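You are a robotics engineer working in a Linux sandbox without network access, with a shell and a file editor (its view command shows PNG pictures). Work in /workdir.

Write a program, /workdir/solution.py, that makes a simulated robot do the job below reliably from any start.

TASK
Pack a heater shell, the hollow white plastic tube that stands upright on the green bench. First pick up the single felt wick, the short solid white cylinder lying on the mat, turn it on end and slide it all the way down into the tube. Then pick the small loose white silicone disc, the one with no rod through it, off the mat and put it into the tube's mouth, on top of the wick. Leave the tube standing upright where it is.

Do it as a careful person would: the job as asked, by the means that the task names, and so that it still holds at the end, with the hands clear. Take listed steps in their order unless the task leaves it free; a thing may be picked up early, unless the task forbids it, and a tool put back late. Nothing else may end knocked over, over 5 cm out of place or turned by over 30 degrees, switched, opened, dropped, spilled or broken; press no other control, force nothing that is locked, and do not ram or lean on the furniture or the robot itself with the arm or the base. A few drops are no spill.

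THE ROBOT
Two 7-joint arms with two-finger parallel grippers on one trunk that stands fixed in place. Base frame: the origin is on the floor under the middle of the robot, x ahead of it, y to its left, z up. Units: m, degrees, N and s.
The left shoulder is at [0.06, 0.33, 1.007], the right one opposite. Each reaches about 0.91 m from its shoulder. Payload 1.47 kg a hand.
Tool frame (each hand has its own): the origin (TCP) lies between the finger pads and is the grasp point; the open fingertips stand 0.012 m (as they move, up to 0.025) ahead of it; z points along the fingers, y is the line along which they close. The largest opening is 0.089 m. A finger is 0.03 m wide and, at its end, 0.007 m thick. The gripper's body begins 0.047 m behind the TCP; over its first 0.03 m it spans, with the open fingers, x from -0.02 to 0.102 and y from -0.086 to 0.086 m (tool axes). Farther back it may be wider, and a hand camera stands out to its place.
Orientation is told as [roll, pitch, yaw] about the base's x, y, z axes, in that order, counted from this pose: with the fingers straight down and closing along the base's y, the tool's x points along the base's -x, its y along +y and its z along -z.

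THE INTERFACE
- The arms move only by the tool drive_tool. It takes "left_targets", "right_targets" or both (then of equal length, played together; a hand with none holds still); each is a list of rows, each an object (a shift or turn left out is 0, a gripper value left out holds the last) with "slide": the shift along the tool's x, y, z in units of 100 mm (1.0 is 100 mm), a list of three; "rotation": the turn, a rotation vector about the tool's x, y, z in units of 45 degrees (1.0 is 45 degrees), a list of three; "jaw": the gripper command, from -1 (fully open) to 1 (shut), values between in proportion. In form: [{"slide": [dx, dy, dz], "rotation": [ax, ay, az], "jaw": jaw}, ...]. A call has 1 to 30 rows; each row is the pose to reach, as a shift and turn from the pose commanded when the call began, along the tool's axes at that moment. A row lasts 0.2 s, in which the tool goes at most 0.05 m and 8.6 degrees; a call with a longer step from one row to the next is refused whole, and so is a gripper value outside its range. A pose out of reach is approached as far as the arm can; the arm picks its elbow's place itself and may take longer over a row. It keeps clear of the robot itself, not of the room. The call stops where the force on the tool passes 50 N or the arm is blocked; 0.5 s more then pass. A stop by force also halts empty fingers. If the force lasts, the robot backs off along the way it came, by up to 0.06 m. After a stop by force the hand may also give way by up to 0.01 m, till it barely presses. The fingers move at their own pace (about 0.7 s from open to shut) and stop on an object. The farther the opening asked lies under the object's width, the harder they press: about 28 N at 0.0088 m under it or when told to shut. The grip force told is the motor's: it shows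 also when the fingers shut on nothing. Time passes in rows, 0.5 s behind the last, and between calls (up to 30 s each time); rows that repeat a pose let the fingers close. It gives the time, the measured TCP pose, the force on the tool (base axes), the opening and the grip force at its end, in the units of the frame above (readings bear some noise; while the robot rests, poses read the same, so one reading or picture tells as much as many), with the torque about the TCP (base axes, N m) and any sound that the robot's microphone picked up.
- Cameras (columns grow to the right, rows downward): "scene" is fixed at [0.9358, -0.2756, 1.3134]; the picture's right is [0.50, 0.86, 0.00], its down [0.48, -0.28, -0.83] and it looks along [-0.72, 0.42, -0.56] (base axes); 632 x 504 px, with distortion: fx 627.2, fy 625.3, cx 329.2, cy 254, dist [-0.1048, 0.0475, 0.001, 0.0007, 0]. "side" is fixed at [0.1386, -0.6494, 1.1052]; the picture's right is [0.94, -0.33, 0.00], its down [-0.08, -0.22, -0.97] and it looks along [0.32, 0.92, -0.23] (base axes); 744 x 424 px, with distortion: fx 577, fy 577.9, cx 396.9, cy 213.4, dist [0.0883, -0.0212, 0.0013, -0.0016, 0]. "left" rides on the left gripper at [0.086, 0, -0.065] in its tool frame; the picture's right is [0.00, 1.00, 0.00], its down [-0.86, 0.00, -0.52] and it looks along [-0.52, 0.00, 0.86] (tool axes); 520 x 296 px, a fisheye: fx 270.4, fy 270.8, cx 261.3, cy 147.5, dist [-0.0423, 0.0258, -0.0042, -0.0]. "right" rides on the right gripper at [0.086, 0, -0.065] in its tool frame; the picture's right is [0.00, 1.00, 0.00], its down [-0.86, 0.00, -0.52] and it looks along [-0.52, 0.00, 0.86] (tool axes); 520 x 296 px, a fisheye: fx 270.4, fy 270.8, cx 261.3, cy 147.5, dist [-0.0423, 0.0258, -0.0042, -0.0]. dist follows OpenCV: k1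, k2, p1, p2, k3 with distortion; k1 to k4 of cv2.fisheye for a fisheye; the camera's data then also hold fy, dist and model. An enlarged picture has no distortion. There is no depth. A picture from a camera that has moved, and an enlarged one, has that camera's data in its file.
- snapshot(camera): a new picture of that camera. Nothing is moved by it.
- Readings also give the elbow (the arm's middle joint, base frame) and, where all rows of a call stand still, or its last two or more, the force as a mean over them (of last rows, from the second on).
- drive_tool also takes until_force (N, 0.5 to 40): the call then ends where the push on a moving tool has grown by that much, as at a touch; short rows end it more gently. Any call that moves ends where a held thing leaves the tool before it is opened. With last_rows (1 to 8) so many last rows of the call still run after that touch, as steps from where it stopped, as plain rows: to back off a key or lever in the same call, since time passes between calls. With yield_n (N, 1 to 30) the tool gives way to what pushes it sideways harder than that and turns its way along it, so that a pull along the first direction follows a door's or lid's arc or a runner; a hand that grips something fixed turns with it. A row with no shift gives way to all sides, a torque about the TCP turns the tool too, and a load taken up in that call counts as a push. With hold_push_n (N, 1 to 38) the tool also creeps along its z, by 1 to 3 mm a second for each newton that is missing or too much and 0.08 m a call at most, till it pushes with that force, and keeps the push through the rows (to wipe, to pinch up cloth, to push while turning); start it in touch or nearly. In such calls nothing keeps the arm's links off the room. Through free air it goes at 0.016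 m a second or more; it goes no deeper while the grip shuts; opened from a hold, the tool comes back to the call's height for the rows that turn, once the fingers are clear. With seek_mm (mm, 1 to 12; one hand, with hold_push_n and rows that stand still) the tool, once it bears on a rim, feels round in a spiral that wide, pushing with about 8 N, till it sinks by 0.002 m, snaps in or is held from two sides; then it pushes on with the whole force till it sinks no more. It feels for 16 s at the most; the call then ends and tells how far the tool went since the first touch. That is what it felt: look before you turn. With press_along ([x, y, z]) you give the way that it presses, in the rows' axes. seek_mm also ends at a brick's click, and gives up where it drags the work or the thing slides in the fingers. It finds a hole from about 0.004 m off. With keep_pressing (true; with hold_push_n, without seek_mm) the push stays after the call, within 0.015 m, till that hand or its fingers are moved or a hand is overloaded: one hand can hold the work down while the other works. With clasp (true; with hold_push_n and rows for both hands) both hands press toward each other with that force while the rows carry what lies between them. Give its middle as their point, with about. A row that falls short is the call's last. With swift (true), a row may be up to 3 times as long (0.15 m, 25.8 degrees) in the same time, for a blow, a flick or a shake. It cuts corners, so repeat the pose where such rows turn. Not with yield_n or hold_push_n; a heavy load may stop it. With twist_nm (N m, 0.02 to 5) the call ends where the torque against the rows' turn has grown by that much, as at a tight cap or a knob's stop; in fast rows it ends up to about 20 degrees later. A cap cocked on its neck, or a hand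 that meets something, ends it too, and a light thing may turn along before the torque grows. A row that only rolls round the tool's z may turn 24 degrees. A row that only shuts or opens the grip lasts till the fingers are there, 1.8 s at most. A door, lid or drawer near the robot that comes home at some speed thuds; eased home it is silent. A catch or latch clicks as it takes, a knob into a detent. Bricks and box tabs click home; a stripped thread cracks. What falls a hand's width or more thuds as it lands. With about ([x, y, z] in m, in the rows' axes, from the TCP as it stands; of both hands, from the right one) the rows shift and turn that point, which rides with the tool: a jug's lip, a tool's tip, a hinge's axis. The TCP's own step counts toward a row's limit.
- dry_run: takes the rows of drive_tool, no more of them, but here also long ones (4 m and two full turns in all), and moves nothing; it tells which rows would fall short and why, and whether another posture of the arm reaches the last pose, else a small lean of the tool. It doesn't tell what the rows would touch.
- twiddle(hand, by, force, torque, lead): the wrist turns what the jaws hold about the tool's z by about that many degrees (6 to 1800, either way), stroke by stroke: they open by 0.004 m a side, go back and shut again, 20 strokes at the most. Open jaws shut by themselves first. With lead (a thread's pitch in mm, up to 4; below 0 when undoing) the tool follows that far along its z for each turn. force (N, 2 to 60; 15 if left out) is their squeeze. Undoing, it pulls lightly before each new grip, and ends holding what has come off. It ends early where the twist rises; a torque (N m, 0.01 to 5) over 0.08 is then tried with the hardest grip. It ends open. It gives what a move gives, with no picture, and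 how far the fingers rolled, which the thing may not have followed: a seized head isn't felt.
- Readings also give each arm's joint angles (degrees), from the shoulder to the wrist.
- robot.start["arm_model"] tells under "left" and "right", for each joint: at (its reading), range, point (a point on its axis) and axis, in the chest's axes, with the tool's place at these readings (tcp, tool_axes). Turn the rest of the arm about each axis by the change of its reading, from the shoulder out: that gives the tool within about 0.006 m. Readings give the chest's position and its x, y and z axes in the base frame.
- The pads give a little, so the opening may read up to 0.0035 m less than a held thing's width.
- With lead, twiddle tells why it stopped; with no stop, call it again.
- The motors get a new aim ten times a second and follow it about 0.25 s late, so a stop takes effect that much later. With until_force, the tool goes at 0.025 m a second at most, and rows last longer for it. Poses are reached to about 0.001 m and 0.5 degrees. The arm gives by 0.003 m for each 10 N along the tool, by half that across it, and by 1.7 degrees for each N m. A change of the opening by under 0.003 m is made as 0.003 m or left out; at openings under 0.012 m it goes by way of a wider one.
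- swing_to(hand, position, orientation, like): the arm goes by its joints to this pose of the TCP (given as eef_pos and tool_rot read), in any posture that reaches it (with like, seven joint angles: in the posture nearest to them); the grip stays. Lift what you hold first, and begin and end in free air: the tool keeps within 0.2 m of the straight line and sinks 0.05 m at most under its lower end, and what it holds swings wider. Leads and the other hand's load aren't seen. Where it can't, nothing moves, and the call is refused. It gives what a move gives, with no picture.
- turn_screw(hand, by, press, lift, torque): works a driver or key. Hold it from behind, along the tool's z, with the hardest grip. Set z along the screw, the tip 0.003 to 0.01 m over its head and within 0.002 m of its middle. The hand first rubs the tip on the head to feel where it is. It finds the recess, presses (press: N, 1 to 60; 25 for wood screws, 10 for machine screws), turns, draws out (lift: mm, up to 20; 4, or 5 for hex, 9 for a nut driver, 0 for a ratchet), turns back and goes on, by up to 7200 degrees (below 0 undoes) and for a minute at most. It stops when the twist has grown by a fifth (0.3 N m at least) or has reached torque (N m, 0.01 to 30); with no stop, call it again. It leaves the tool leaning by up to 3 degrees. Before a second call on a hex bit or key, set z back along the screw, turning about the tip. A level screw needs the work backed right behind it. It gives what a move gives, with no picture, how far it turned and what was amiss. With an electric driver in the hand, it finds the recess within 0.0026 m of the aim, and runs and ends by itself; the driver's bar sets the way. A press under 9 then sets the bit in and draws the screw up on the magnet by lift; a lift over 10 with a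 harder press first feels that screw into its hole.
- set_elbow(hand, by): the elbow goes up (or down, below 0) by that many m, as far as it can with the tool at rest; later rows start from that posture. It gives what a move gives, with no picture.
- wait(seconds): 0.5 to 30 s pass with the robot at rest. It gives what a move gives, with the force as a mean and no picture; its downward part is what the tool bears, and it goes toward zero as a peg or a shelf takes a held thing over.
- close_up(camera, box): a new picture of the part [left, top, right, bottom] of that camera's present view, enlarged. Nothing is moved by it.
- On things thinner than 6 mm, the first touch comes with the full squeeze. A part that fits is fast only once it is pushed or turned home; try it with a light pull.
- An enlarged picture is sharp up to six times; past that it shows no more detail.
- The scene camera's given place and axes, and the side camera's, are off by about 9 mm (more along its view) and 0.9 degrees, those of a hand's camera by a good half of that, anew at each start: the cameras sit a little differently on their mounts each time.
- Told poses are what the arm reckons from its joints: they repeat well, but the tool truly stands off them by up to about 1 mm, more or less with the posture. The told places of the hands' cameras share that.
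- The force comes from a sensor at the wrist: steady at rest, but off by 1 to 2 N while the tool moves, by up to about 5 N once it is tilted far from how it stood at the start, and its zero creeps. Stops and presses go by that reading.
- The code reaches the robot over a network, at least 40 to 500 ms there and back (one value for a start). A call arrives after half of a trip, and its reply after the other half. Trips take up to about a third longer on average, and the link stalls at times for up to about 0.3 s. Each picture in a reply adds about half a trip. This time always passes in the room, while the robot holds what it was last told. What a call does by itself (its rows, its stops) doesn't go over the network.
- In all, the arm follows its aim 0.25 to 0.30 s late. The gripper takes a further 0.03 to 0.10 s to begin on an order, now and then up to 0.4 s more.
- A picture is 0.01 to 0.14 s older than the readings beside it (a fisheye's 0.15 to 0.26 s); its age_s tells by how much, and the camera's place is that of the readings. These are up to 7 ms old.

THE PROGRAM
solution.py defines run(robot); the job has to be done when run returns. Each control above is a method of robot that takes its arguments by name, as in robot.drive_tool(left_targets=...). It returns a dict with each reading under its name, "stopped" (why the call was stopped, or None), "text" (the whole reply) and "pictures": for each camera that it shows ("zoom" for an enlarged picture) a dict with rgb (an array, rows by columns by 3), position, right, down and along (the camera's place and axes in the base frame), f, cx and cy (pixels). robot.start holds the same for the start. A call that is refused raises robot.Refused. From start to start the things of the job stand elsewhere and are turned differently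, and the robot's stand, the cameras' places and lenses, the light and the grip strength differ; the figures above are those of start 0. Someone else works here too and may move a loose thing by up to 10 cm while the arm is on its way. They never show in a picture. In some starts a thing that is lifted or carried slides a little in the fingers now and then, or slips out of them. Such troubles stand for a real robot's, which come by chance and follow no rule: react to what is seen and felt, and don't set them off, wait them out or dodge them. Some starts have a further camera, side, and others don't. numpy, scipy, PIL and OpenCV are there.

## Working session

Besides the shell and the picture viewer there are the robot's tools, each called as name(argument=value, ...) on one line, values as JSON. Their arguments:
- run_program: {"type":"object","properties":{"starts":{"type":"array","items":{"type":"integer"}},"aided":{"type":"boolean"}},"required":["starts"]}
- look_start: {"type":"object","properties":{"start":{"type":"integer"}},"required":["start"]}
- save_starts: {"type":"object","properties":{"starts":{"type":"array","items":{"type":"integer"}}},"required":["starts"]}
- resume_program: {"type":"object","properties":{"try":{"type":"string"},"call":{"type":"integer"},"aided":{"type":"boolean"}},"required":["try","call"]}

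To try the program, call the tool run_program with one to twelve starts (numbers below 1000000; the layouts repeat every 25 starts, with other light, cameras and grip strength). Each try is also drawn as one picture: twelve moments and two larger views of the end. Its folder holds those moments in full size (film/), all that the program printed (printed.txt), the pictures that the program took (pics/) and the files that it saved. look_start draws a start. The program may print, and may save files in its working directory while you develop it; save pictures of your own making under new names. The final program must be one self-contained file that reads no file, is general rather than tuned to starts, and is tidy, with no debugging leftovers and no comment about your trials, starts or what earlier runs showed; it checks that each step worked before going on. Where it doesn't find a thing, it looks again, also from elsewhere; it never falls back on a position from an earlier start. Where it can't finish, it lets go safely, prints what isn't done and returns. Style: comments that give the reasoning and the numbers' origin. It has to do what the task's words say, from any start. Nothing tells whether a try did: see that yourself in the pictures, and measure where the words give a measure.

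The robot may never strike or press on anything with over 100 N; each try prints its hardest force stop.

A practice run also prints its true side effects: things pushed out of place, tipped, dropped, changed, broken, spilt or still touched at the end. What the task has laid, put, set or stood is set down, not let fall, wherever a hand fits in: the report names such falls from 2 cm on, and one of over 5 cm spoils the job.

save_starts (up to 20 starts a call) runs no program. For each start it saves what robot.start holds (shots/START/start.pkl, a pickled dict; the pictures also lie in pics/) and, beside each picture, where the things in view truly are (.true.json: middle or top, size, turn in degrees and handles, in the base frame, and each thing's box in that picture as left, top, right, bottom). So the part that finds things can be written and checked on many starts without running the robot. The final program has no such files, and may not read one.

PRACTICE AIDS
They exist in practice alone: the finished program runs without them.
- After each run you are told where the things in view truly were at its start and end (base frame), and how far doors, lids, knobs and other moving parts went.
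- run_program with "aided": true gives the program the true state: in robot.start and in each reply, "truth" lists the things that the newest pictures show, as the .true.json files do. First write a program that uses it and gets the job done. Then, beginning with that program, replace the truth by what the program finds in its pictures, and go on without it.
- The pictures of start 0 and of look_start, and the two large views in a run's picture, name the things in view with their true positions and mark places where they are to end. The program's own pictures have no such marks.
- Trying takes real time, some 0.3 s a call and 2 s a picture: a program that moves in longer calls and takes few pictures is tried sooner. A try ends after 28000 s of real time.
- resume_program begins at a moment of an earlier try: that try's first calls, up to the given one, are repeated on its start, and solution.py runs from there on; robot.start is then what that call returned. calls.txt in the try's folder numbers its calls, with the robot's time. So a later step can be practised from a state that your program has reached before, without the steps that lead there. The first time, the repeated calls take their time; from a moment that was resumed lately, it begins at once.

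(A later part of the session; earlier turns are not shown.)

```bash
cd /workdir; ls; ls dev runs; wc -l dev/*.py; cat dev/p1_vision.py
```

```text
dev
pics
runs
shots
solution.py
start0
dev:
base.py
build.py
e1.py
e2.py
e3.py
e4.py
fit0.py
joints.py
p1_vision.py
p2_hand.py
p3_job.py
p9_tape.py
pics.py
replay.py
show.py
topview.py
viz.py
x1.py
x2.py

runs:
003_start0
004_start0
005_start0
006_start0
007_start0
008_start0
008_start1
009_start0
009_start3
010_start0
010_start19
   58 dev/base.py
   16 dev/build.py
   36 dev/e1.py
   36 dev/e2.py
   31 dev/e3.py
   33 dev/e4.py
   50 dev/fit0.py
    7 dev/joints.py
  325 dev/p1_vision.py
  184 dev/p2_hand.py
  317 dev/p3_job.py
   72 dev/p9_tape.py
   10 dev/pics.py
   32 dev/replay.py
   13 dev/show.py
   27 dev/topview.py
   12 dev/viz.py
   16 dev/x1.py
   13 dev/x2.py
 1288 total
import cv2
import numpy as np
from scipy.ndimage import map_coordinates
from scipy.optimize import least_squares
from scipy.spatial.transform import Rotation

MM = 0.001
UP = np.array([0.0, 0.0, 1.0])
# The height of the bench, good enough for searching; before each grip the fingers feel for it.
BENCH = 0.75


# ---------------------------------------------------------------- geometry

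def unit(v):
    return v / np.linalg.norm(v, axis=-1, keepdims=True)


def turn(vector):
    return Rotation.from_rotvec(vector).as_matrix()


def turn_of(matrix):
    return Rotation.from_matrix(matrix).as_rotvec()


def heading(degrees):
    return np.array([np.cos(np.radians(degrees)), np.sin(np.radians(degrees)), 0.0])


def bearing(v):
    return np.degrees(np.arctan2(v[1], v[0]))


def wrap(degrees):
    return (degrees + 180.0) % 360.0 - 180.0


def angle_between(a, b):
    return np.degrees(np.arccos(np.clip(unit(a) @ unit(b), -1.0, 1.0)))


class Pose:
    """A place p and axes R (as columns). a * b is b, given in a's frame, seen from outside."""

    def __init__(self, p, R=np.eye(3)):
        self.p, self.R = np.array(p, float), np.array(R, float)

    def __mul__(self, other):
        return Pose(self.at(other.p), self.R @ other.R)

    def at(self, local):
        return np.asarray(local) @ self.R.T + self.p

    def inverse(self):
        return Pose(-self.R.T @ self.p, self.R.T)

    def moved(self, shift=(0, 0, 0), rotation=(0, 0, 0)):
        return Pose(self.p + shift, turn(rotation) @ self.R)

    @property
    def axis(self):
        return self.R[:, 2]


def lying(place, degrees):
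    """The pose of a cylinder on its side, its axis along that heading."""
    axis = heading(degrees)
    return Pose(place, np.c_[UP, np.cross(axis, UP), axis])


# ---------------------------------------------------------------- the parts

class Part:
    """A faceted round part about its z axis; rings are (radius, height) in mm."""

    def __init__(self, name, facets, rings, hole=0.0):
        self.name, self.facets, self.hole = name, facets, hole * MM
        a = np.arange(facets) * 2 * np.pi / facets
        self.rings = np.array([np.c_[r * np.cos(a), r * np.sin(a), z + 0 * a] for r, z in rings]) * MM
        self.radius = max(r for r, _ in rings) * MM
        self.length = np.ptp([z for _, z in rings]) * MM

    def edges(self, view, pose):
        """The edges that show from this view, as rows of (start, end, sense, is_outline).

        Sense is +1 where the part's surface lies inside the edge and -1 round a hole."""
        corners = self.rings.reshape(-1, 3)
        hull = cv2.convexHull(view.project(pose.at(corners)).astype(np.float32), returnPoints=False)[:, 0]
        found = [(corners[i], corners[j], 1, True) for i, j in zip(hull, np.roll(hull, -1))]
        facing = unit(view.pose.p - pose.p) @ pose.axis
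        if self.hole and abs(facing) > 0.35:
            ring = unit(self.rings[0][::2] * [1, 1, 0]) * self.hole + [0, 0, np.sign(facing) * self.length / 2]
            found += [(a, b, -1, False) for a, b in zip(ring, np.roll(ring, -1, 0))]
        return found


class Tube(Part):
    """Its origin is the middle of the mouth; both edges of the rim show from above."""

    def edges(self, view, pose):
        foot, outer, inner = self.rings
        found = [(a, b, 1, True) for a, b in zip(outer, np.roll(outer, -1, 0))]
        found += [(a, b, -1, True) for a, b in zip(inner, np.roll(inner, -1, 0))]
        return found + [(a, b, 1, False) for a, b, _, _ in super().edges(view, pose) if min(a[2], b[2]) < 0]


# Sizes of the parts, measured in calibrated close-ups. Wick and disc have a 0.6 mm chamfer at both ends.
TUBE = Tube("tube", 18, [(10.4, -50.0), (10.4, 0.0), (9.4, 0.0)])
WICK = Part("wick", 20, [(7.9, -18.0), (8.5, -17.4), (8.5, 17.4), (7.9, 18.0)], hole=1.0)
DISC = Part("disc", 20, [(8.4, -2.5), (9.0, -1.9), (9.0, 1.9), (8.4, 2.5)], hole=0.9)


# ---------------------------------------------------------------- seeing

class View:
    """A picture with the pose of its camera (axes: right, down, along)."""

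    def __init__(self, picture, pose):
        self.picture, self.pose = picture, pose
        self.rgb = np.asarray(picture["rgb"], np.float32)
        self.size = np.array(self.rgb.shape[1::-1])
        self.focal = np.array([picture["f"], picture.get("fy", picture["f"])])
        self.middle = np.array([picture["cx"], picture["cy"]])

    def project(self, points):
        q = (np.asarray(points) - self.pose.p) @ self.pose.R
        flat, depth, k = q[..., :2], q[..., 2:], self.picture.get("dist")
        if k is None:
            return flat / depth * self.focal + self.middle
        radius = np.linalg.norm(flat, axis=-1, keepdims=True) + 1e-12
        t = np.minimum(np.arctan2(radius, depth), 1.5)
        bent = t * (1 + k[0] * t ** 2 + k[1] * t ** 4 + k[2] * t ** 6 + k[3] * t ** 8)
        return flat / radius * bent * self.focal + self.middle

    def ray(self, pixel):
        """The line of sight through a pixel of an enlarged (undistorted) picture."""
        return unit(self.pose.R @ np.r_[(pixel - self.middle) / self.focal, 1.0])

    def inside(self, pixels, margin=0):
        return np.all((pixels >= margin) & (pixels < self.size - 1 - margin), axis=-1)


class Marks:
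    """Points along a part's edges, about every millimetre, with the edge's normal in the picture."""

    def __init__(self, view, part, pose):
        start, end, sense, main = (np.array(column) for column in zip(*part.edges(view, pose)))
        count = np.clip(np.round(np.linalg.norm(end - start, axis=1) / MM), 1, 16).astype(int)
        edge = np.repeat(np.arange(len(count)), count)
        share = np.concatenate([(np.arange(n) + 0.5) / n for n in count])
        self.local = start[edge] + (end - start)[edge] * share[:, None]
        self.main = main[edge]
        self.pixels = view.project(pose.at(self.local))
        self.along = unit(view.project(pose.at(end)) - view.project(pose.at(start)))[edge]
        normal = self.along @ [[0, -1], [1, 0]]
        # Normals point away from the part's surface: judged against a point on the axis just behind the edge.
        hub = self.local * [0, 0, 1]
        away = self.pixels - view.project(pose.at(hub))
        self.normal = normal * (np.sign(np.sum(normal * away, axis=1)) * sense[edge])[:, None]


def search(view, part, guesses, reach, level=True):
    """Slides the edges of each guessed pose over the picture by up to reach (m); returns the best pose.

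    With level, the part keeps its height, else its distance from the camera."""
    small = cv2.GaussianBlur(cv2.resize(view.rgb, None, fx=0.5, fy=0.5, interpolation=cv2.INTER_AREA), (0, 0), 0.9)
    gy, gx = np.gradient(small, axis=(0, 1))
    across = [np.linalg.norm(gx * np.cos(a) + gy * np.sin(a), axis=2) for a in np.arange(12) * np.pi / 12]
    # An edge counts by how far it runs the right way; it is capped, so that faint edges count nearly like strong ones.
    rating = [(across[b] - 0.5 * across[b - 6]) / (across[b] + 0.5 * across[b - 6] + 8.0) for b in range(12)]
    distance = np.linalg.norm(guesses[0].p - view.pose.p)
    span = int(reach / distance * view.focal[0] / 2) + 1
    rating = [np.pad(r, 2 * span) for r in rating]
    best = (-np.inf,)
    for pose in guesses:
        marks = Marks(view, part, pose)
        bins = np.round(np.arctan2(marks.normal[:, 1], marks.normal[:, 0]) * 12 / np.pi).astype(int) % 12
        corners = np.round((marks.pixels - 0.5) / 2).astype(int) + span
        total = np.zeros((2 * span + 1, 2 * span + 1), np.float32)
        for (u, v), b in zip(corners, bins):
            patch = rating[b][max(v, 0):v + 2 * span + 1, max(u, 0):u + 2 * span + 1]
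            if patch.shape == total.shape:
                total += patch
        v, u = np.unravel_index(total.argmax(), total.shape)
        best = max(best, (total[v, u] / len(bins), pose, 2.0 * (np.array([u, v]) - span)), key=lambda b: b[0])
    _, pose, shift = best
    ray, offset = view.ray(view.project(pose.p) + shift), pose.p - view.pose.p
    return Pose(view.pose.p + ray * (offset[2] / ray[2] if level else np.linalg.norm(offset)), pose.R)


def nearest_edges(view, smooth, marks, reach):
    """For each mark, how far along its normal the picture's edge lies (px), and that edge's contrast."""
    steps = np.arange(-reach - 1.5, reach + 1.51, 0.5)
    spots = (marks.pixels[:, None, None] + marks.normal[:, None, None] * steps[:, None, None]
             + marks.along[:, None, None] * np.array([-2.0, 0.0, 2.0])[:, None])
    profile = np.stack([map_coordinates(smooth[..., c], [spots[..., 1], spots[..., 0]], order=1, mode="nearest").mean(2)
                        for c in range(3)], -1)
    drop = profile[:, :-4] - profile[:, 4:]
    # The parts are mostly paler than what lies behind them, most of all in red; the other sense counts less.
    contrast = np.linalg.norm(drop, axis=2) / np.sqrt(3) * np.where(drop[..., 0] > 0, 1.0, 0.4)
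    steps, left, mid, right = steps[3:-3], contrast[:, :-2], contrast[:, 1:-1], contrast[:, 2:]
    peaks = np.where((mid >= left) & (mid > right), mid, 0.0)
    k = np.argmax(np.sqrt(peaks) * np.exp(-0.5 * (steps / reach) ** 2), axis=1)
    left, mid, right, peak = (a[np.arange(len(k)), k] for a in (left, mid, right, peaks))
    offset = steps[k] + 0.25 * np.clip((left - right) / np.minimum(left - 2 * mid + right, -1e-6), -1, 1)
    return offset, peak * view.inside(marks.pixels, 3)


def squashed(pose, way, share):
    """The pose with its part pressed to this share of its width along way."""
    return Pose(pose.p, (np.eye(3) + (share - 1) * np.outer(way, way)) @ pose.R)


class Fit:
    """A part's pose, fitted to the edges in an enlarged picture.

    What is known beforehand: the expected pose, the spread (m) of its place along the columns of frame,
    and that of its axis (degrees). pinch is (way, share) for a soft part that the jaws press flatter.
    hidden(pixels) rules out marks that something covers. support is the share of the main edges
    that the picture bears out."""

    def __init__(self, view, part, start, expected=None, doubt=(5 * MM,) * 3, lean_doubt=5.0,
                 frame=np.eye(3), pinch=None, hidden=None):
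        self.view, self.part, self.hidden = view, part, hidden
        self.expected = expected or start
        self.way, self.share = pinch or (UP, 1.0)
        # Weights of what is known: place, axis, the turn about the axis (free), squash, and swell.
        # Swell (px) is how much fatter blur and glare make a pale part look; it is about half a pixel.
        self.weights = 1 / np.r_[doubt, [np.radians(lean_doubt)] * 3, 0.05 if pinch else 1e-5, 0.5]
        self.frame = frame
        self.smooth = cv2.GaussianBlur(view.rgb, (0, 0), 0.7)
        rough = self.settle(start, self.share, (6, 4))
        # How the facets stand is unknown, so three turns within one facet are tried.
        tries = [self.settle(rough[1].moved(rotation=rough[1].axis * 2 * np.pi / part.facets * k / 3), rough[2], (3, 2.5, 2, 2))
                 for k in range(3)]
        _, self.pose, self.share, self.support, self.swell = max(tries, key=lambda t: t[0])

    def settle(self, pose, share, reaches):
        """Gauss-Newton with outliers played down, looking for edges ever nearer to the model's."""
        swell = 0.0
        for reach in reaches:
            marks = Marks(self.view, self.part, squashed(pose, self.way, share))
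            offset, contrast = nearest_edges(self.view, self.smooth, marks, reach)
            seen = np.ones(len(offset), bool) if self.hidden is None else ~self.hidden(marks.pixels)
            weight = np.clip((contrast - 2.5) / 10, 0, 1) * seen
            target = marks.pixels + marks.normal * offset[:, None]

            def misfit(step):
                trial = pose.moved(step[:3], step[3:6])
                pixels = self.view.project(squashed(trial, self.way, share + step[6]).at(marks.local))
                known = np.r_[(trial.p - self.expected.p) @ self.frame, np.cross(self.expected.axis, trial.axis),
                              share + step[6] - self.share, swell + step[7]]
                return np.r_[np.sum((pixels - target) * marks.normal, axis=1) + swell + step[7], known * self.weights]

            for _ in range(3):
                error = misfit(np.zeros(8))
                slope = np.array([misfit(step) - error for step in np.eye(8) * 1e-6]).T / 1e-6
                trust = np.r_[weight / 0.5 ** 2 / (1 + (error[:-8] / (0.25 * reach)) ** 2), np.ones(8)]
                damping = np.diag([0, 0, 0, 100, 100, 100, 0, 0])
                step = -np.linalg.solve(slope.T @ (slope * trust[:, None]) + damping, slope.T @ (trust * error))
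                pose, share, swell = pose.moved(step[:3], step[3:6]), share + step[6], swell + step[7]
        error, counted = misfit(np.zeros(8))[:-8], marks.main & seen
        support = np.sum((abs(error) < 0.9) & (contrast > 4) & counted) / max(counted.sum(), 1)
        return np.mean(weight * np.exp(-(error / 0.5) ** 2)), pose, share, support, swell


class Plan:
    """A wide picture laid flat on the bench, over all that the arms can reach."""

    CELL = 1.5 * MM
    CORNER = np.array([0.22, -0.5])
    SHAPE = (480, 668)

    def __init__(self, view):
        self.view = view
        pixels = view.project(self.place(np.stack(np.indices(self.SHAPE), -1))).astype(np.float32)
        rgb = cv2.GaussianBlur(cv2.remap(view.rgb, pixels[..., 0], pixels[..., 1], cv2.INTER_LINEAR), (0, 0), 1.0)
        red, green, blue = np.moveaxis(rgb, -1, 0)
        # Pale things stand out most in red; an opening wider than any of the parts gives their background.
        ground = cv2.morphologyEx(red, cv2.MORPH_OPEN, cv2.getStructuringElement(cv2.MORPH_ELLIPSE, (23, 23)))
        self.pale = (red - ground) * view.inside(pixels, 2)
        # The mat is green, but grey where it mirrors a lamp: so all counts that joins the green without an edge.
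        steep = np.linalg.norm(np.gradient(rgb, axis=(0, 1)), axis=0).max(axis=2)
        calm = (cv2.blur(steep, (3, 3)) < 2.0 + 0.02 * green) & (blue < 1.4 * green) & (red < 1.2 * green) & (green > 25)
        _, regions = cv2.connectedComponents(calm.astype(np.uint8), connectivity=4)
        greens = np.bincount(regions.ravel(), (green > 1.15 * red).ravel()) / np.bincount(regions.ravel())
        self.mat = calm & (greens[regions] > 0.4)

    @classmethod
    def cell(cls, points):
        cells = np.round((np.asarray(points)[..., :2] - cls.CORNER) / cls.CELL).astype(int)
        return tuple(np.moveaxis(np.clip(cells, 0, np.array(cls.SHAPE) - 1), -1, 0))

    @classmethod
    def place(cls, cells):
        xy = cells * cls.CELL + cls.CORNER
        return np.concatenate([xy, np.full(xy.shape[:-1] + (1,), BENCH)], -1)

    def blobs(self):
        """Pale patches on the mat: (place, width, length, contrast, how much of the surround is mat)."""
        peak = cv2.dilate(self.pale, np.ones((13, 13)))
        count, labels, stats, middles = cv2.connectedComponentsWithStats(((self.pale > 0.42 * peak) & (peak > 16)).astype(np.uint8))
        for k in range(1, count):
            left, top, width, height, area = stats[k]
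            if not 30 <= area <= 1300:
                continue
            window = np.s_[max(top - 14, 0):top + height + 14, max(left - 14, 0):left + width + 14]
            patch = labels[window] == k
            gap = cv2.distanceTransform((~patch).astype(np.uint8), cv2.DIST_L2, 3)
            surround = self.mat[window][(gap > 6) & (gap < 13)].mean()
            sides = np.sort(cv2.minAreaRect(np.argwhere(patch).astype(np.float32))[1]) + 1
            if surround > 0.3 and area > 0.45 * sides.prod():
                yield self.place(middles[k][::-1]), *(sides * self.CELL), self.pale[window][patch].max(), surround

    def candidates(self, height, length):
        """Where a pale thing of this height and length, about 19 mm wide, may be: (misfit, middle), the best first."""
        ranked = []
        for place, width, seen_length, contrast, surround in self.blobs():
            sight = place - self.view.pose.p
            # Seen at a slant, a thing's height is drawn out along the line of sight.
            wanted = length + height * np.linalg.norm(sight[:2]) / -sight[2] * (0.3 if length > height else 1.0)
            misfit = abs(np.log(width / (19 * MM))) + abs(np.log(seen_length / wanted)) + 0.5 * (1 - surround) + 30 / contrast
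            ranked.append((misfit, place + sight * (height / 2) / sight[2]))
        return sorted(ranked, key=lambda r: r[0])
```

```bash
cd /workdir; cat dev/p2_hand.py
```

```text
# ---------------------------------------------------------------- moving

FULL_OPENING = 0.0889
# The tool axes from which roll, pitch and yaw are counted.
TOOL_DOWN = np.diag([-1.0, 1.0, -1.0])
# At the openings used the fingertips stand 25 mm ahead of the TCP, and a finger is 30 mm wide.
TIP, HALF_FINGER = 25 * MM, 15 * MM
# Fingertips at this height pass over everything on the mat, the 50 mm tube included.
TRAVEL_HEIGHT = 0.10


class Trouble(Exception):
    """A step did not work. The job then looks at how things stand and tries again."""


def attitude(azimuth, lean):
    """Tool axes with the camera's side towards this heading; the fingers lean that way from straight down."""
    sin, cos = np.sin(np.radians(lean)), np.cos(np.radians(lean))
    x, z = heading(azimuth) * cos + UP * sin, heading(azimuth) * sin - UP * cos
    return np.c_[x, np.cross(z, x), z]


def placed(place, axes, local=(0, 0, TIP)):
    """The tool pose with these axes that brings a point of the tool to this place."""
    return Pose(place - axes @ local, axes)


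def box(xs, ys, zs):
    return np.array([(x, y, z) for x in xs for y in ys for z in zs], float)


class Hand:
    def __init__(self, robot, name):
        self.robot, self.name, self.readings = robot, name, robot.start
        self.side = 1 if name == "left" else -1
        self.shoulder = np.add(robot.start["chest position"], robot.start["arm_model"][name]["point"][0])
        self.lens = robot.start["pictures"][name]
        axes = Rotation.from_matrix(np.c_[self.lens["right"], self.lens["down"], self.lens["along"]]).as_matrix()
        # The camera's pose on the tool: as told at first, refined by calibration.
        self.mount = self.told_mount = self.tool.inverse() * Pose(self.lens["position"], axes)
        self.calibrated = False
        # Rows count from the commanded pose, which no reading tells, so it is kept track of here.
        self.aim = self.tool
        self.rested = True

    @property
    def tool(self):
        turned = Rotation.from_euler("xyz", self.readings[self.name + "_tool_rot"], degrees=True).as_matrix()
        return Pose(self.readings[self.name + "_eef_pos"], turned @ TOOL_DOWN)

    @property
    def width(self):
        return self.readings[self.name + "_width"]

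    @property
    def squeeze(self):
        return self.readings[self.name + "_finger_force"]

    def outward(self, place):
        return bearing(place - self.shoulder)

    def angles(self, axes):
        """Azimuth and lean of these axes. The wrist cannot roll through the heading back to the shoulder."""
        ahead = -35.0 * self.side
        return np.array([ahead + wrap(bearing(axes[:, 1]) + 90 - ahead), np.degrees(np.arctan2(axes[2, 0], -axes[2, 2]))])

    def spare_reach(self, pose):
        """How much farther (m) the arm could reach than this pose; below zero it is out of reach.

        From the arm model: the wrist's bend lies 0.247 m behind the TCP and 0.076 m off the tool's axis,
        and at most 0.649 m from the shoulder. The wrist rolls 150 degrees either way without nearing its stop."""
        behind = pose.at([0, 0, -0.247]) - self.shoulder
        wrist = behind - 0.076 * unit(behind - pose.axis * (behind @ pose.axis))
        rolled = abs(self.angles(pose.R)[0] - self.outward(pose.p))
        return 0.649 - np.linalg.norm(wrist) if rolled < 150 else -1.0

    def drive(self, poses, **options):
        """Plays tool poses as rows. Returns why the robot stopped early, or None."""
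        self.rested = False
        # Twenty rows turn less than half a turn, so their rotation vectors do not flip.
        for first in range(0, len(poses), 20):
            steps = [self.aim.inverse() * pose for pose in poses[first:first + 20]]
            rows = [{"slide": (s.p / 0.1).tolist(), "rotation": (np.degrees(turn_of(s.R)) / 45).tolist()} for s in steps]
            self.readings = self.robot.drive_tool(**{self.name + "_targets": rows}, **options)
            aim, tool = self.aim * steps[-1], self.tool
            if self.readings["stopped"] or np.linalg.norm(tool.p - aim.p) > 4 * MM:
                self.aim = tool
                return self.readings["stopped"] or "the pose was not reached"
            # The tool lands some 0.35 mm about the commanded pose; a quarter of each miss corrects the bookkeeping.
            self.aim = aim.moved(0.25 * (tool.p - aim.p), 0.25 * turn_of(tool.R @ aim.R.T))
        return None

    def line(self, start, end, step=0.04):
        """Poses from start to end, at most step and 8 degrees apart (a row allows 0.05 m and 8.6)."""
        a, b = self.angles(start.R), self.angles(end.R)
        roll_a, roll_b = turn_of(attitude(*a).T @ start.R), turn_of(attitude(*b).T @ end.R)
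        turning = np.linalg.norm(b - a) + np.degrees(np.linalg.norm(roll_b - roll_a))
        count = int(max(np.linalg.norm(end.p - start.p) / step, turning / 8)) + 1
        return [Pose(start.p + (end.p - start.p) * s, attitude(*(a + (b - a) * s)) @ turn(roll_a + (roll_b - roll_a) * s))
                for s in np.arange(1, count + 1) / count]

    def follow(self, poses):
        stopped = self.drive(poses)
        if stopped:
            raise Trouble(f"the {self.name} arm stopped: {stopped}")

    def go(self, target, step=0.04):
        self.follow(self.line(self.aim, target, step))

    def travel(self, target):
        """Up, across and down again, so that nothing on the mat is brushed.

        Leaning far along the forearm's line stretches the wrist flat, where the arm may flip its posture;
        so the tool swivels with little lean."""
        start, end = (pose.moved(UP * max(BENCH + TRAVEL_HEIGHT - pose.at([0, 0, TIP])[2], 0)) for pose in (self.aim, target))
        stops = [self.aim, start, end, target]
        if abs(self.angles(start.R)[0] - self.angles(end.R)[0]) > 25:
            stops[2:2] = [placed(pose.at([0, 0, TIP]), attitude(*np.minimum(self.angles(pose.R), [np.inf, 20]))) for pose in (start, end)]
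        self.follow([pose for a, b in zip(stops, stops[1:]) for pose in self.line(a, b)])

    def straighten(self):
        """Takes up a plain posture, elbow on top and wrist untwisted, high over the near side of the bench."""
        outward = -25.0 * self.side
        home = Pose(self.shoulder + heading(outward) * 0.48, attitude(outward, 0))
        self.travel(home)
        angles = Rotation.from_matrix(home.R @ TOOL_DOWN).as_euler("xyz", degrees=True)
        self.readings = self.robot.swing_to(hand=self.name, position=home.p.tolist(), orientation=angles.tolist(),
                                            like=[outward, 5, 0, 110, 0, 70, 0])
        self.aim, self.rested = self.tool, False

    def rest(self):
        """The joints creep for a moment after a move, and a picture is up to 0.26 s old."""
        if not self.rested:
            self.readings, self.rested = self.robot.wait(seconds=0.5), True

    def settle(self, target, tolerance, height_tolerance=np.inf):
        """Comes to within tolerance of the target. The joints stick and ignore steps under a millimetre,
        so after a miss the tool comes down on it anew, rocking in ever smaller swings, which frees them."""
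        self.go(target, step=0.01)
        for k in range(6):
            self.rest()
            miss = self.tool.at([0, 0, TIP]) - target.at([0, 0, TIP])
            note("settle", miss * 1000)
            if k == 5 or (np.linalg.norm(miss[:2]) < tolerance and abs(miss[2]) < height_tolerance):
                break
            swing = 2.5 * MM * heading(bearing(-miss) + 40 * (k % 3 - 1))
            self.follow([target.moved(swing * (-0.7) ** n + UP * 3 * MM * 0.5 ** n) for n in range(8)] + [target])

    def feel(self, target, step=1 * MM):
        """Goes towards the target in short rows. Returns whether it met something on the way.

        3 N is just over the force sensor's error while the tool moves."""
        return bool(self.drive(self.line(self.aim, target, step), until_force=3))

    def open(self, width):
        self.readings = self.robot.drive_tool(**{self.name + "_targets": [{"jaw": 1 - 2 * width / FULL_OPENING}]})

    def snapshot(self):
        self.rest()
        return View(self.robot.snapshot(camera=self.name)["pictures"][self.name], self.tool * self.mount)

    def close_up(self, place, span):
        """An enlarged picture of span (m) about a place; a sixth of the picture's width is as sharp as it gets."""
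        self.rest()
        wide = View(self.lens, self.tool * self.mount)
        half = np.clip(0.5 * span * wide.focal[0] / np.linalg.norm(place - wide.pose.p), wide.size[0] / 12, wide.size[1] / 2 - 1)
        middle = np.clip(wide.project(place), half + 0.5, wide.size - half - 0.5)
        reply = self.robot.close_up(camera=self.name, box=np.r_[middle - half, middle + half].tolist())
        return View(reply["pictures"]["zoom"], wide.pose)

    def fingers(self):
        """The corners of each finger's last 45 mm, in the tool frame."""
        inner = self.width / 2
        return [box((-HALF_FINGER, HALF_FINGER), (sign * inner, sign * (inner + 8 * MM)), (TIP, TIP - 45 * MM)) for sign in (1, -1)]

    def cover(self, view, *others):
        """Tells which pixels lie behind the fingers, or behind other bodies given by their corners."""
        mask = np.zeros(view.rgb.shape[:2], np.uint8)
        for corners in [self.tool.at(finger) for finger in self.fingers()] + list(others):
            cv2.fillConvexPoly(mask, cv2.convexHull(np.round(view.project(corners)).astype(np.int32)), 1)
        mask = cv2.dilate(mask, np.ones((9, 9), np.uint8)) > 0
        return lambda pixels: mask[tuple(np.clip(np.round(pixels).astype(int), 0, view.size - 1).T[::-1])]
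```

```bash
cd /workdir; cat dev/p3_job.py
```

```text
# ---------------------------------------------------------------- the job

# The finger's corner on the side away from the camera; the grips are laid out from it.
HEEL = np.array([-HALF_FINGER, 0.0, TIP])
DISC_TILT = 0.0
OVERLAP = 10 * MM


def resting_poses(part, place):
    """The ways in which a part can rest on the bench there."""
    foot = np.r_[place[:2], BENCH]
    if part is TUBE:
        return [Pose(foot + UP * TUBE.length)]
    poses = [Pose(foot + UP * part.length / 2)]
    if part is WICK:
        poses += [lying(foot + UP * WICK.radius, degrees) for degrees in range(0, 180, 10)]
    return poses


def grips(part, pose):
    """Tool poses for gripping a resting part, as (drawback in mm of clearance, pose, the part's upper end)."""
    foot = np.r_[pose.p[:2], BENCH]
    if abs(pose.axis[2]) < 0.5:
        # A lying wick is taken by its last 6 mm, so that 30 mm can go into the tube before the fingers
        # reach the rim. The 10 degree lean keeps the wrist off the bench once the wick is on end.
        for end in (pose.axis, -pose.axis):
            place = foot + end * (WICK.length / 2 - OVERLAP) + UP * (2 * HALF_FINGER * np.sin(np.radians(10)) + 1 * MM)
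            yield 0.0, placed(place, attitude(bearing(end), -10), HEEL), end
        return
    # An upright part is taken near the heel, with the fingers leaning: only the heel comes near the bench
    # or the rim, the camera looks down steeply, and the arm reaches farther.
    back, height = (3 * MM, 1.5 * MM) if part is DISC else (5 * MM, WICK.length - 7 * MM)
    for lean, drawback in ((20, 0.0), (26, 3.0), (33, 8.0)):
        for azimuth in range(0, 360, 10):
            yield drawback, placed(foot - heading(azimuth) * back + UP * height, attitude(azimuth, lean), HEEL), UP


def upright_axes(hand, held, rim):
    """Tool axes that hold the part upright over the tube."""
    lean = np.degrees(np.arctan2(held.axis[0], -held.axis[2]))
    # A level tool straight out from the shoulder would stretch the wrist flat, where the arm flips its posture.
    axes = attitude(hand.outward(rim) - (55 * hand.side if lean > 36 else 0), lean)
    return turn(np.cross(axes @ held.axis, UP)) @ axes


class Job:
    def __init__(self, robot):
        self.hands = [Hand(robot, "right"), Hand(robot, "left")]
        self.active = None
        self.rim = None
        self.places = {}

    # -------- finding

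    def use(self, hand):
        """One hand works at a time; the other waits high up beside its shoulder."""
        if hand is not self.active:
            self.park(next(other for other in self.hands if other is not hand))
            hand.straighten()
            self.active = hand

    def park(self, hand):
        hand.travel(Pose([0.35, 0.40 * hand.side, 1.10], attitude(-20 * hand.side, 10)))

    def overlook(self, hand, place):
        """Puts the camera 0.33 m over a place, which then lies in the part of the picture clear of the fingers."""
        self.use(hand)
        hand.travel(placed(np.r_[place[:2], BENCH + 0.33], attitude(hand.outward(place), 19), hand.mount.p))

    def measure(self, hand, part, guesses, reach):
        """Fits a resting part to a close-up; gives its pose, or None where the picture does not bear it out."""
        middle = guesses[0].p - UP * TUBE.length / 2 * (part is TUBE)
        view = hand.close_up(middle, max(part.length, 2 * part.radius) + 2 * reach)
        start = search(view, part, guesses, reach)
        height_doubt = 1 * MM if hand.calibrated else 8 * MM
        fit = Fit(view, part, start, doubt=(10 * MM, 10 * MM, height_doubt))
        note("measure", part.name, fit.pose.p * 1000, fit.pose.axis, fit.support)
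        return fit.pose if fit.support > 0.7 else None

    def near(self, place):
        return any(hand.spare_reach(placed(place, attitude(hand.outward(place), 33))) > -0.02 for hand in self.hands)

    def spot(self, hand, part):
        """Looks for a part from where the hand is. Gives its pose or None, and the plan of the bench."""
        plan = Plan(hand.snapshot())
        sizes = {TUBE: [(TUBE.length, 2 * TUBE.radius)], DISC: [(DISC.length, 2 * DISC.radius)],
                 WICK: [(2 * WICK.radius, WICK.length), (WICK.length, 2 * WICK.radius)]}[part]
        tried = [pose.p for other, pose in self.places.items() if other is not part]
        for misfit, place in sorted((c for size in sizes for c in plan.candidates(*size)), key=lambda c: c[0]):
            if misfit > 1.3 or len(tried) > 6:
                break
            camera = plan.view.pose.p
            if all(np.linalg.norm(np.cross(unit(place - camera), other - camera)) > 12 * MM for other in tried) and self.near(place):
                tried.append(place)
                pose = self.measure(hand, part, resting_poses(part, place), 30 * MM if part is TUBE else 15 * MM)
                if pose:
                    self.places[part] = pose
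                    return pose, plan
        return None, plan

    def find(self, part):
        """Looks from where the hands are, then from lookouts over all of the bench that they reach."""
        hands = sorted(self.hands, key=lambda hand: hand is not self.active)
        for hand in [self.active] if self.active else hands:
            if self.spot(hand, part)[0]:
                return self.places[part]
        for hand in hands:
            for distance in (0.60, 0.45, 0.74):
                self.overlook(hand, hand.shoulder + heading(-25 * hand.side) * distance)
                if self.spot(hand, part)[0]:
                    return self.places[part]
        raise Trouble(f"the {part.name} is nowhere to be seen")

    def calibrate(self, hand):
        """The camera sits some 5 mm off its told place. Seen from six sides the tube has to come out
        in one spot and upright, which gives the camera's true pose on the tool, and the rim's place."""
        self.use(hand)
        hand.open(0.06)
        rim, seen, step = self.places[TUBE].p, [], np.zeros(6)
        for around, lean, height in ((0, 10, 0.06), (-55, 15, 0.03), (100, 10, 0.03), (55, 15, 0.03), (55, 40, 0.04)):
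            pose = placed(rim + UP * height, attitude(hand.outward(rim) - around * hand.side, lean))
            if hand.spare_reach(pose) < 5 * MM:
                continue
            hand.go(pose) if seen else hand.travel(pose)
            tube = self.measure(hand, TUBE, [Pose(rim)], 15 * MM)
            if not tube:
                continue
            seen.append((hand.tool, (hand.tool * hand.mount).inverse() * tube))

            def misfit(x):
                mount = hand.told_mount * Pose(x[:3], turn(x[3:6]))
                errors = [x[:3] / (5 * MM), x[3:6] / np.radians(0.6), [(x[8] - BENCH - TUBE.length) / MM]]
                for tool, local in seen:
                    camera = tool * mount
                    # Across the line of sight the rim is seen to 0.1 mm, along it to 0.4 mm.
                    errors += [(camera.at(local.p) - x[6:]) @ camera.R / (np.array([0.1, 0.1, 0.4]) * MM),
                               (camera.R @ local.axis)[:2] / np.radians(0.5)]
                return np.concatenate(errors)

            solved = least_squares(misfit, np.r_[step, tube.p], x_scale=MM)
            step, rim = solved.x[:6], solved.x[6:]
            hand.mount = hand.told_mount * Pose(step[:3], turn(step[3:]))
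        note("calibrated", len(seen), step[:3] * 1000, np.degrees(step[3:]), rim * 1000, abs(solved.fun).max())
        if len(seen) < 4 or abs(solved.fun).max() > 6:
            hand.mount = hand.told_mount
            raise Trouble("the views of the tube do not agree")
        hand.calibrated = True
        self.places[TUBE] = Pose(rim)

    # -------- picking

    def reachable_grips(self, hand, part, pose):
        rim = self.places[TUBE].p
        for drawback, tool, end in grips(part, pose):
            held = tool.inverse() * (lying(pose.p, bearing(end)) if end[2] < 0.5 else Pose(pose.p))
            over = placed(rim + UP * (part.length / 2 + 20 * MM), upright_axes(hand, held, rim), held.p)
            spare = min(hand.spare_reach(p) for p in (tool, tool.moved(UP * TRAVEL_HEIGHT), over))
            if spare > 8 * MM:
                swivel = abs(hand.angles(tool.R)[0] - hand.outward(tool.p))
                yield drawback + 0.03 * swivel + 0.3 * max(30 - spare / MM, 0), tool

    def clearance(self, part, pose, plan, opening):
        """Gives a function that tells how near (mm) the low parts of a hand pose come to anything else."""
        cells = Plan.place(np.stack(np.indices(Plan.SHAPE), -1))
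        # What is not mat counts as a thing as high as the tube, bar specks, and the part itself with its blur.
        own = np.linalg.norm((cells - pose.p)[..., :2], axis=-1) < max(part.length / 2, part.radius) + 10 * MM
        taken = cv2.morphologyEx((~plan.mat & ~own).astype(np.uint8), cv2.MORPH_OPEN, np.ones((4, 4), np.uint8))
        room = cv2.distanceTransform(1 - taken, cv2.DIST_L2, 5) * Plan.CELL
        # Fingertips, the knuckles above them, and the camera.
        half = opening / 2
        points = np.concatenate([box((-HALF_FINGER, 0, HALF_FINGER), (-half - out, -half, half, half + out), (z,))
                                 for out, z in ((8 * MM, TIP), (16 * MM, 0.005), (28 * MM, -0.02))]
                                + [box((0.06, 0.08, 0.102), (-0.02, 0, 0.02), (-0.047,))])

        def nearest(tool):
            spots = tool.at(points)
            above = np.maximum(spots[:, 2] - BENCH - TUBE.length - 3 * MM, 0)
            to_tube = np.linalg.norm((spots - self.places[TUBE].p)[:, :2], axis=1) - TUBE.radius
            return np.hypot(room[Plan.cell(spots)], above).min() / MM, np.hypot(np.maximum(to_tube, 0), above).min() / MM

        return nearest

    def pick(self, part):
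        """Picks a part off the bench. Gives the hand, and the part's pose in its tool frame."""
        pose = self.find(part)
        able = [hand for hand in self.hands if list(self.reachable_grips(hand, part, pose))]
        if not able:
            raise Trouble(f"the {part.name} is out of reach")
        hand = able[0]
        if not hand.calibrated:
            self.calibrate(hand)
        self.overlook(hand, pose.p)
        pose, plan = self.spot(hand, part)
        if not pose:
            raise Trouble(f"the {part.name} is gone")
        opening = 2 * part.radius + 12 * MM
        nearest = self.clearance(part, pose, plan, opening)
        options = [(drawback - min(nearest(tool)[0], 15) - 3 * min(nearest(tool)[1], 15), tool)
                   for drawback, tool in self.reachable_grips(hand, part, pose)]
        if not options:
            raise Trouble(f"the {part.name} has been moved out of this hand's reach")
        tool = min(options, key=lambda option: option[0])[1]
        note("grip", hand.name, hand.angles(tool.R), np.array(nearest(tool)))
        hand.open(opening)
        hand.travel(tool.moved(UP * 0.035))

        def looked_again(pose, tool, reach):
            seen = self.measure(hand, part, [pose], reach)
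            if not seen:
                raise Trouble(f"the {part.name} has been moved")
            seen = lying(seen.p, bearing(seen.axis)) if abs(seen.axis[2]) < 0.5 else Pose(seen.p)
            _, tool, end = min(grips(part, seen), key=lambda grip: np.linalg.norm(grip[1].R - tool.R))
            return lying(seen.p, bearing(end)) if end[2] < 0.5 else seen, tool

        pose, tool = looked_again(pose, tool, 12 * MM)
        toe, heel = tool.at([HEEL * [-1, 1, 1], HEEL])[:, 2] - BENCH
        gap, floor = min(toe, heel), 0.0
        if gap < 5 * MM:
            if hand.feel(tool.moved(UP * 8 * MM), step=5 * MM) or not hand.feel(tool.moved(-UP * (gap + 4 * MM))):
                raise Trouble("the fingers did not come down on the bench")
            hand.rest()
            floor = hand.tool.p[2] - tool.p[2] + gap - 0.2 * MM
            note("floor", floor * 1000, hand.readings[hand.name + "_contact_force"])
            if floor > 3 * MM:
                raise Trouble("the fingers came down on something")
        hand.go(tool.moved(UP * (floor + 3 * MM)))
        pose, tool = looked_again(pose, tool, 5 * MM)
        hand.settle(tool.moved(UP * floor), 0.7 * MM, 0.5 * MM)
        hand.rest()
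        note("at grip", (hand.tool.p - tool.p - UP * floor) * 1000)
        hand.open(2 * part.radius - 4 * MM)
        note("gripped", hand.width * 1000, hand.squeeze)
        if hand.squeeze < 1.0:
            raise Trouble(f"the fingers shut on nothing")
        rest = WICK.radius if abs(pose.axis[2]) < 0.5 else part.length / 2
        held = hand.tool.inverse() * Pose(np.r_[pose.p[:2], BENCH + floor + rest], pose.R)
        # The fingers centre the part between them and square it up.
        held = Pose(held.p * [1, 0, 1], turn(np.cross(held.axis, unit(held.axis * [1, 0, 1]))) @ held.R)
        self.in_hand(hand, part, held)
        hand.go(hand.aim.moved(UP * 0.02), step=0.01)
        del self.places[part]
        return hand, held

    def in_hand(self, hand, part, held):
        """Measures how the part sits in the fingers now."""
        hand.rest()
        expected = hand.tool * held
        view = hand.close_up(expected.p, max(part.length, 2 * part.radius) + 16 * MM)
        across = hand.tool.R[:, 1]
        share = min(1.0, hand.width / (2 * part.radius))
        guesses = [squashed(expected.moved(rotation=across * np.radians(a)), across, share) for a in (0, -8, 8, -16, 16)]
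        start = search(view, part, guesses, 8 * MM, level=False)
        start = squashed(start, across, 1 / share)
        sight = unit(expected.p - view.pose.p)
        frame = np.c_[sight, across, np.cross(sight, across)]
        for depth_doubt in (2 * MM,):
            fit = Fit(view, part, start, expected, (depth_doubt, 5 * MM, 5 * MM), 8.0, frame, (across, share), hand.cover(view))
            now = hand.tool.inverse() * fit.pose
            note("in hand", (fit.pose.p - expected.p) @ frame * 1000, np.degrees(np.cross(held.axis, now.axis)), fit.support, fit.share, share, fit.swell)
        return now

    # -------- inserting

    def insert(self, hand, part, held):
        rim = self.places[TUBE].p
        axes = upright_axes(hand, held, rim)
        ahead = heading(hand.angles(axes)[0])

        def over(back, gap):
            return placed(rim - ahead * back + UP * (gap + part.length / 2), upright_axes(hand, held, rim), held.p)

        def rim_seen(reach):
            view = hand.close_up(rim - UP * 0.015, 0.06)
            hidden = hand.cover(view, (hand.tool * held).at(part.rings.reshape(-1, 3)))
            start = search(view, TUBE, [Pose(rim)], reach) if reach else Pose(rim)
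            fit = Fit(view, TUBE, start, Pose(rim), (5 * MM, 5 * MM, 1 * MM), 1.0, hidden=hidden)
            note("rim", (fit.pose.p - rim) * 1000, fit.support, "miss", ((hand.tool * held).p - fit.pose.p) * 1000)
            return fit.pose.p

        hand.travel(over(0.10 if part is WICK else 0.06, 0.015))
        held = self.in_hand(hand, part, held)
        rim = rim_seen(10 * MM)
        hand.go(over(0, 0.012))
        for gap in (0.012, 0.004, 0.004):
            hand.settle(over(0, gap), 0.4 * MM)
            held = self.in_hand(hand, part, held)
            rim = rim_seen(0)
        lowest = np.concatenate([over(0, 0).at(finger) for finger in hand.fingers()])[:, 2].min()
        depth = lowest - rim[2] - (1.5 * MM if part is WICK else -1 * MM)
        touched = hand.feel(over(0, -depth))
        hand.rest()
        note("inserted", depth * 1000, touched, ((hand.tool * held).p - rim - UP * part.length / 2) * 1000, hand.readings[hand.name + "_contact_force"], hand.readings[hand.name + "_joint angles"])
        hand.close_up(rim, 0.06)
        hand.robot.snapshot(camera="scene")
        hand.open(2 * part.radius + 8 * MM)
        hand.close_up(rim, 0.06)
        hand.go(hand.aim.moved(UP * 0.03), step=0.01)
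        self.places[TUBE] = Pose(rim)

    def inspect(self, hand):
        rim = self.places[TUBE].p
        hand.open(0.06)
        for lean in (45, 20):
            hand.go(placed(rim + UP * 0.035, attitude(hand.outward(rim) - 55 * hand.side, lean)))
            hand.close_up(rim, 0.04)


def run(robot):
    job = Job(robot)
    job.find(TUBE)
    for part in (WICK, DISC):
        hand, held = job.pick(part)
        job.insert(hand, part, held)
        job.inspect(hand)
    job.park(hand)
```

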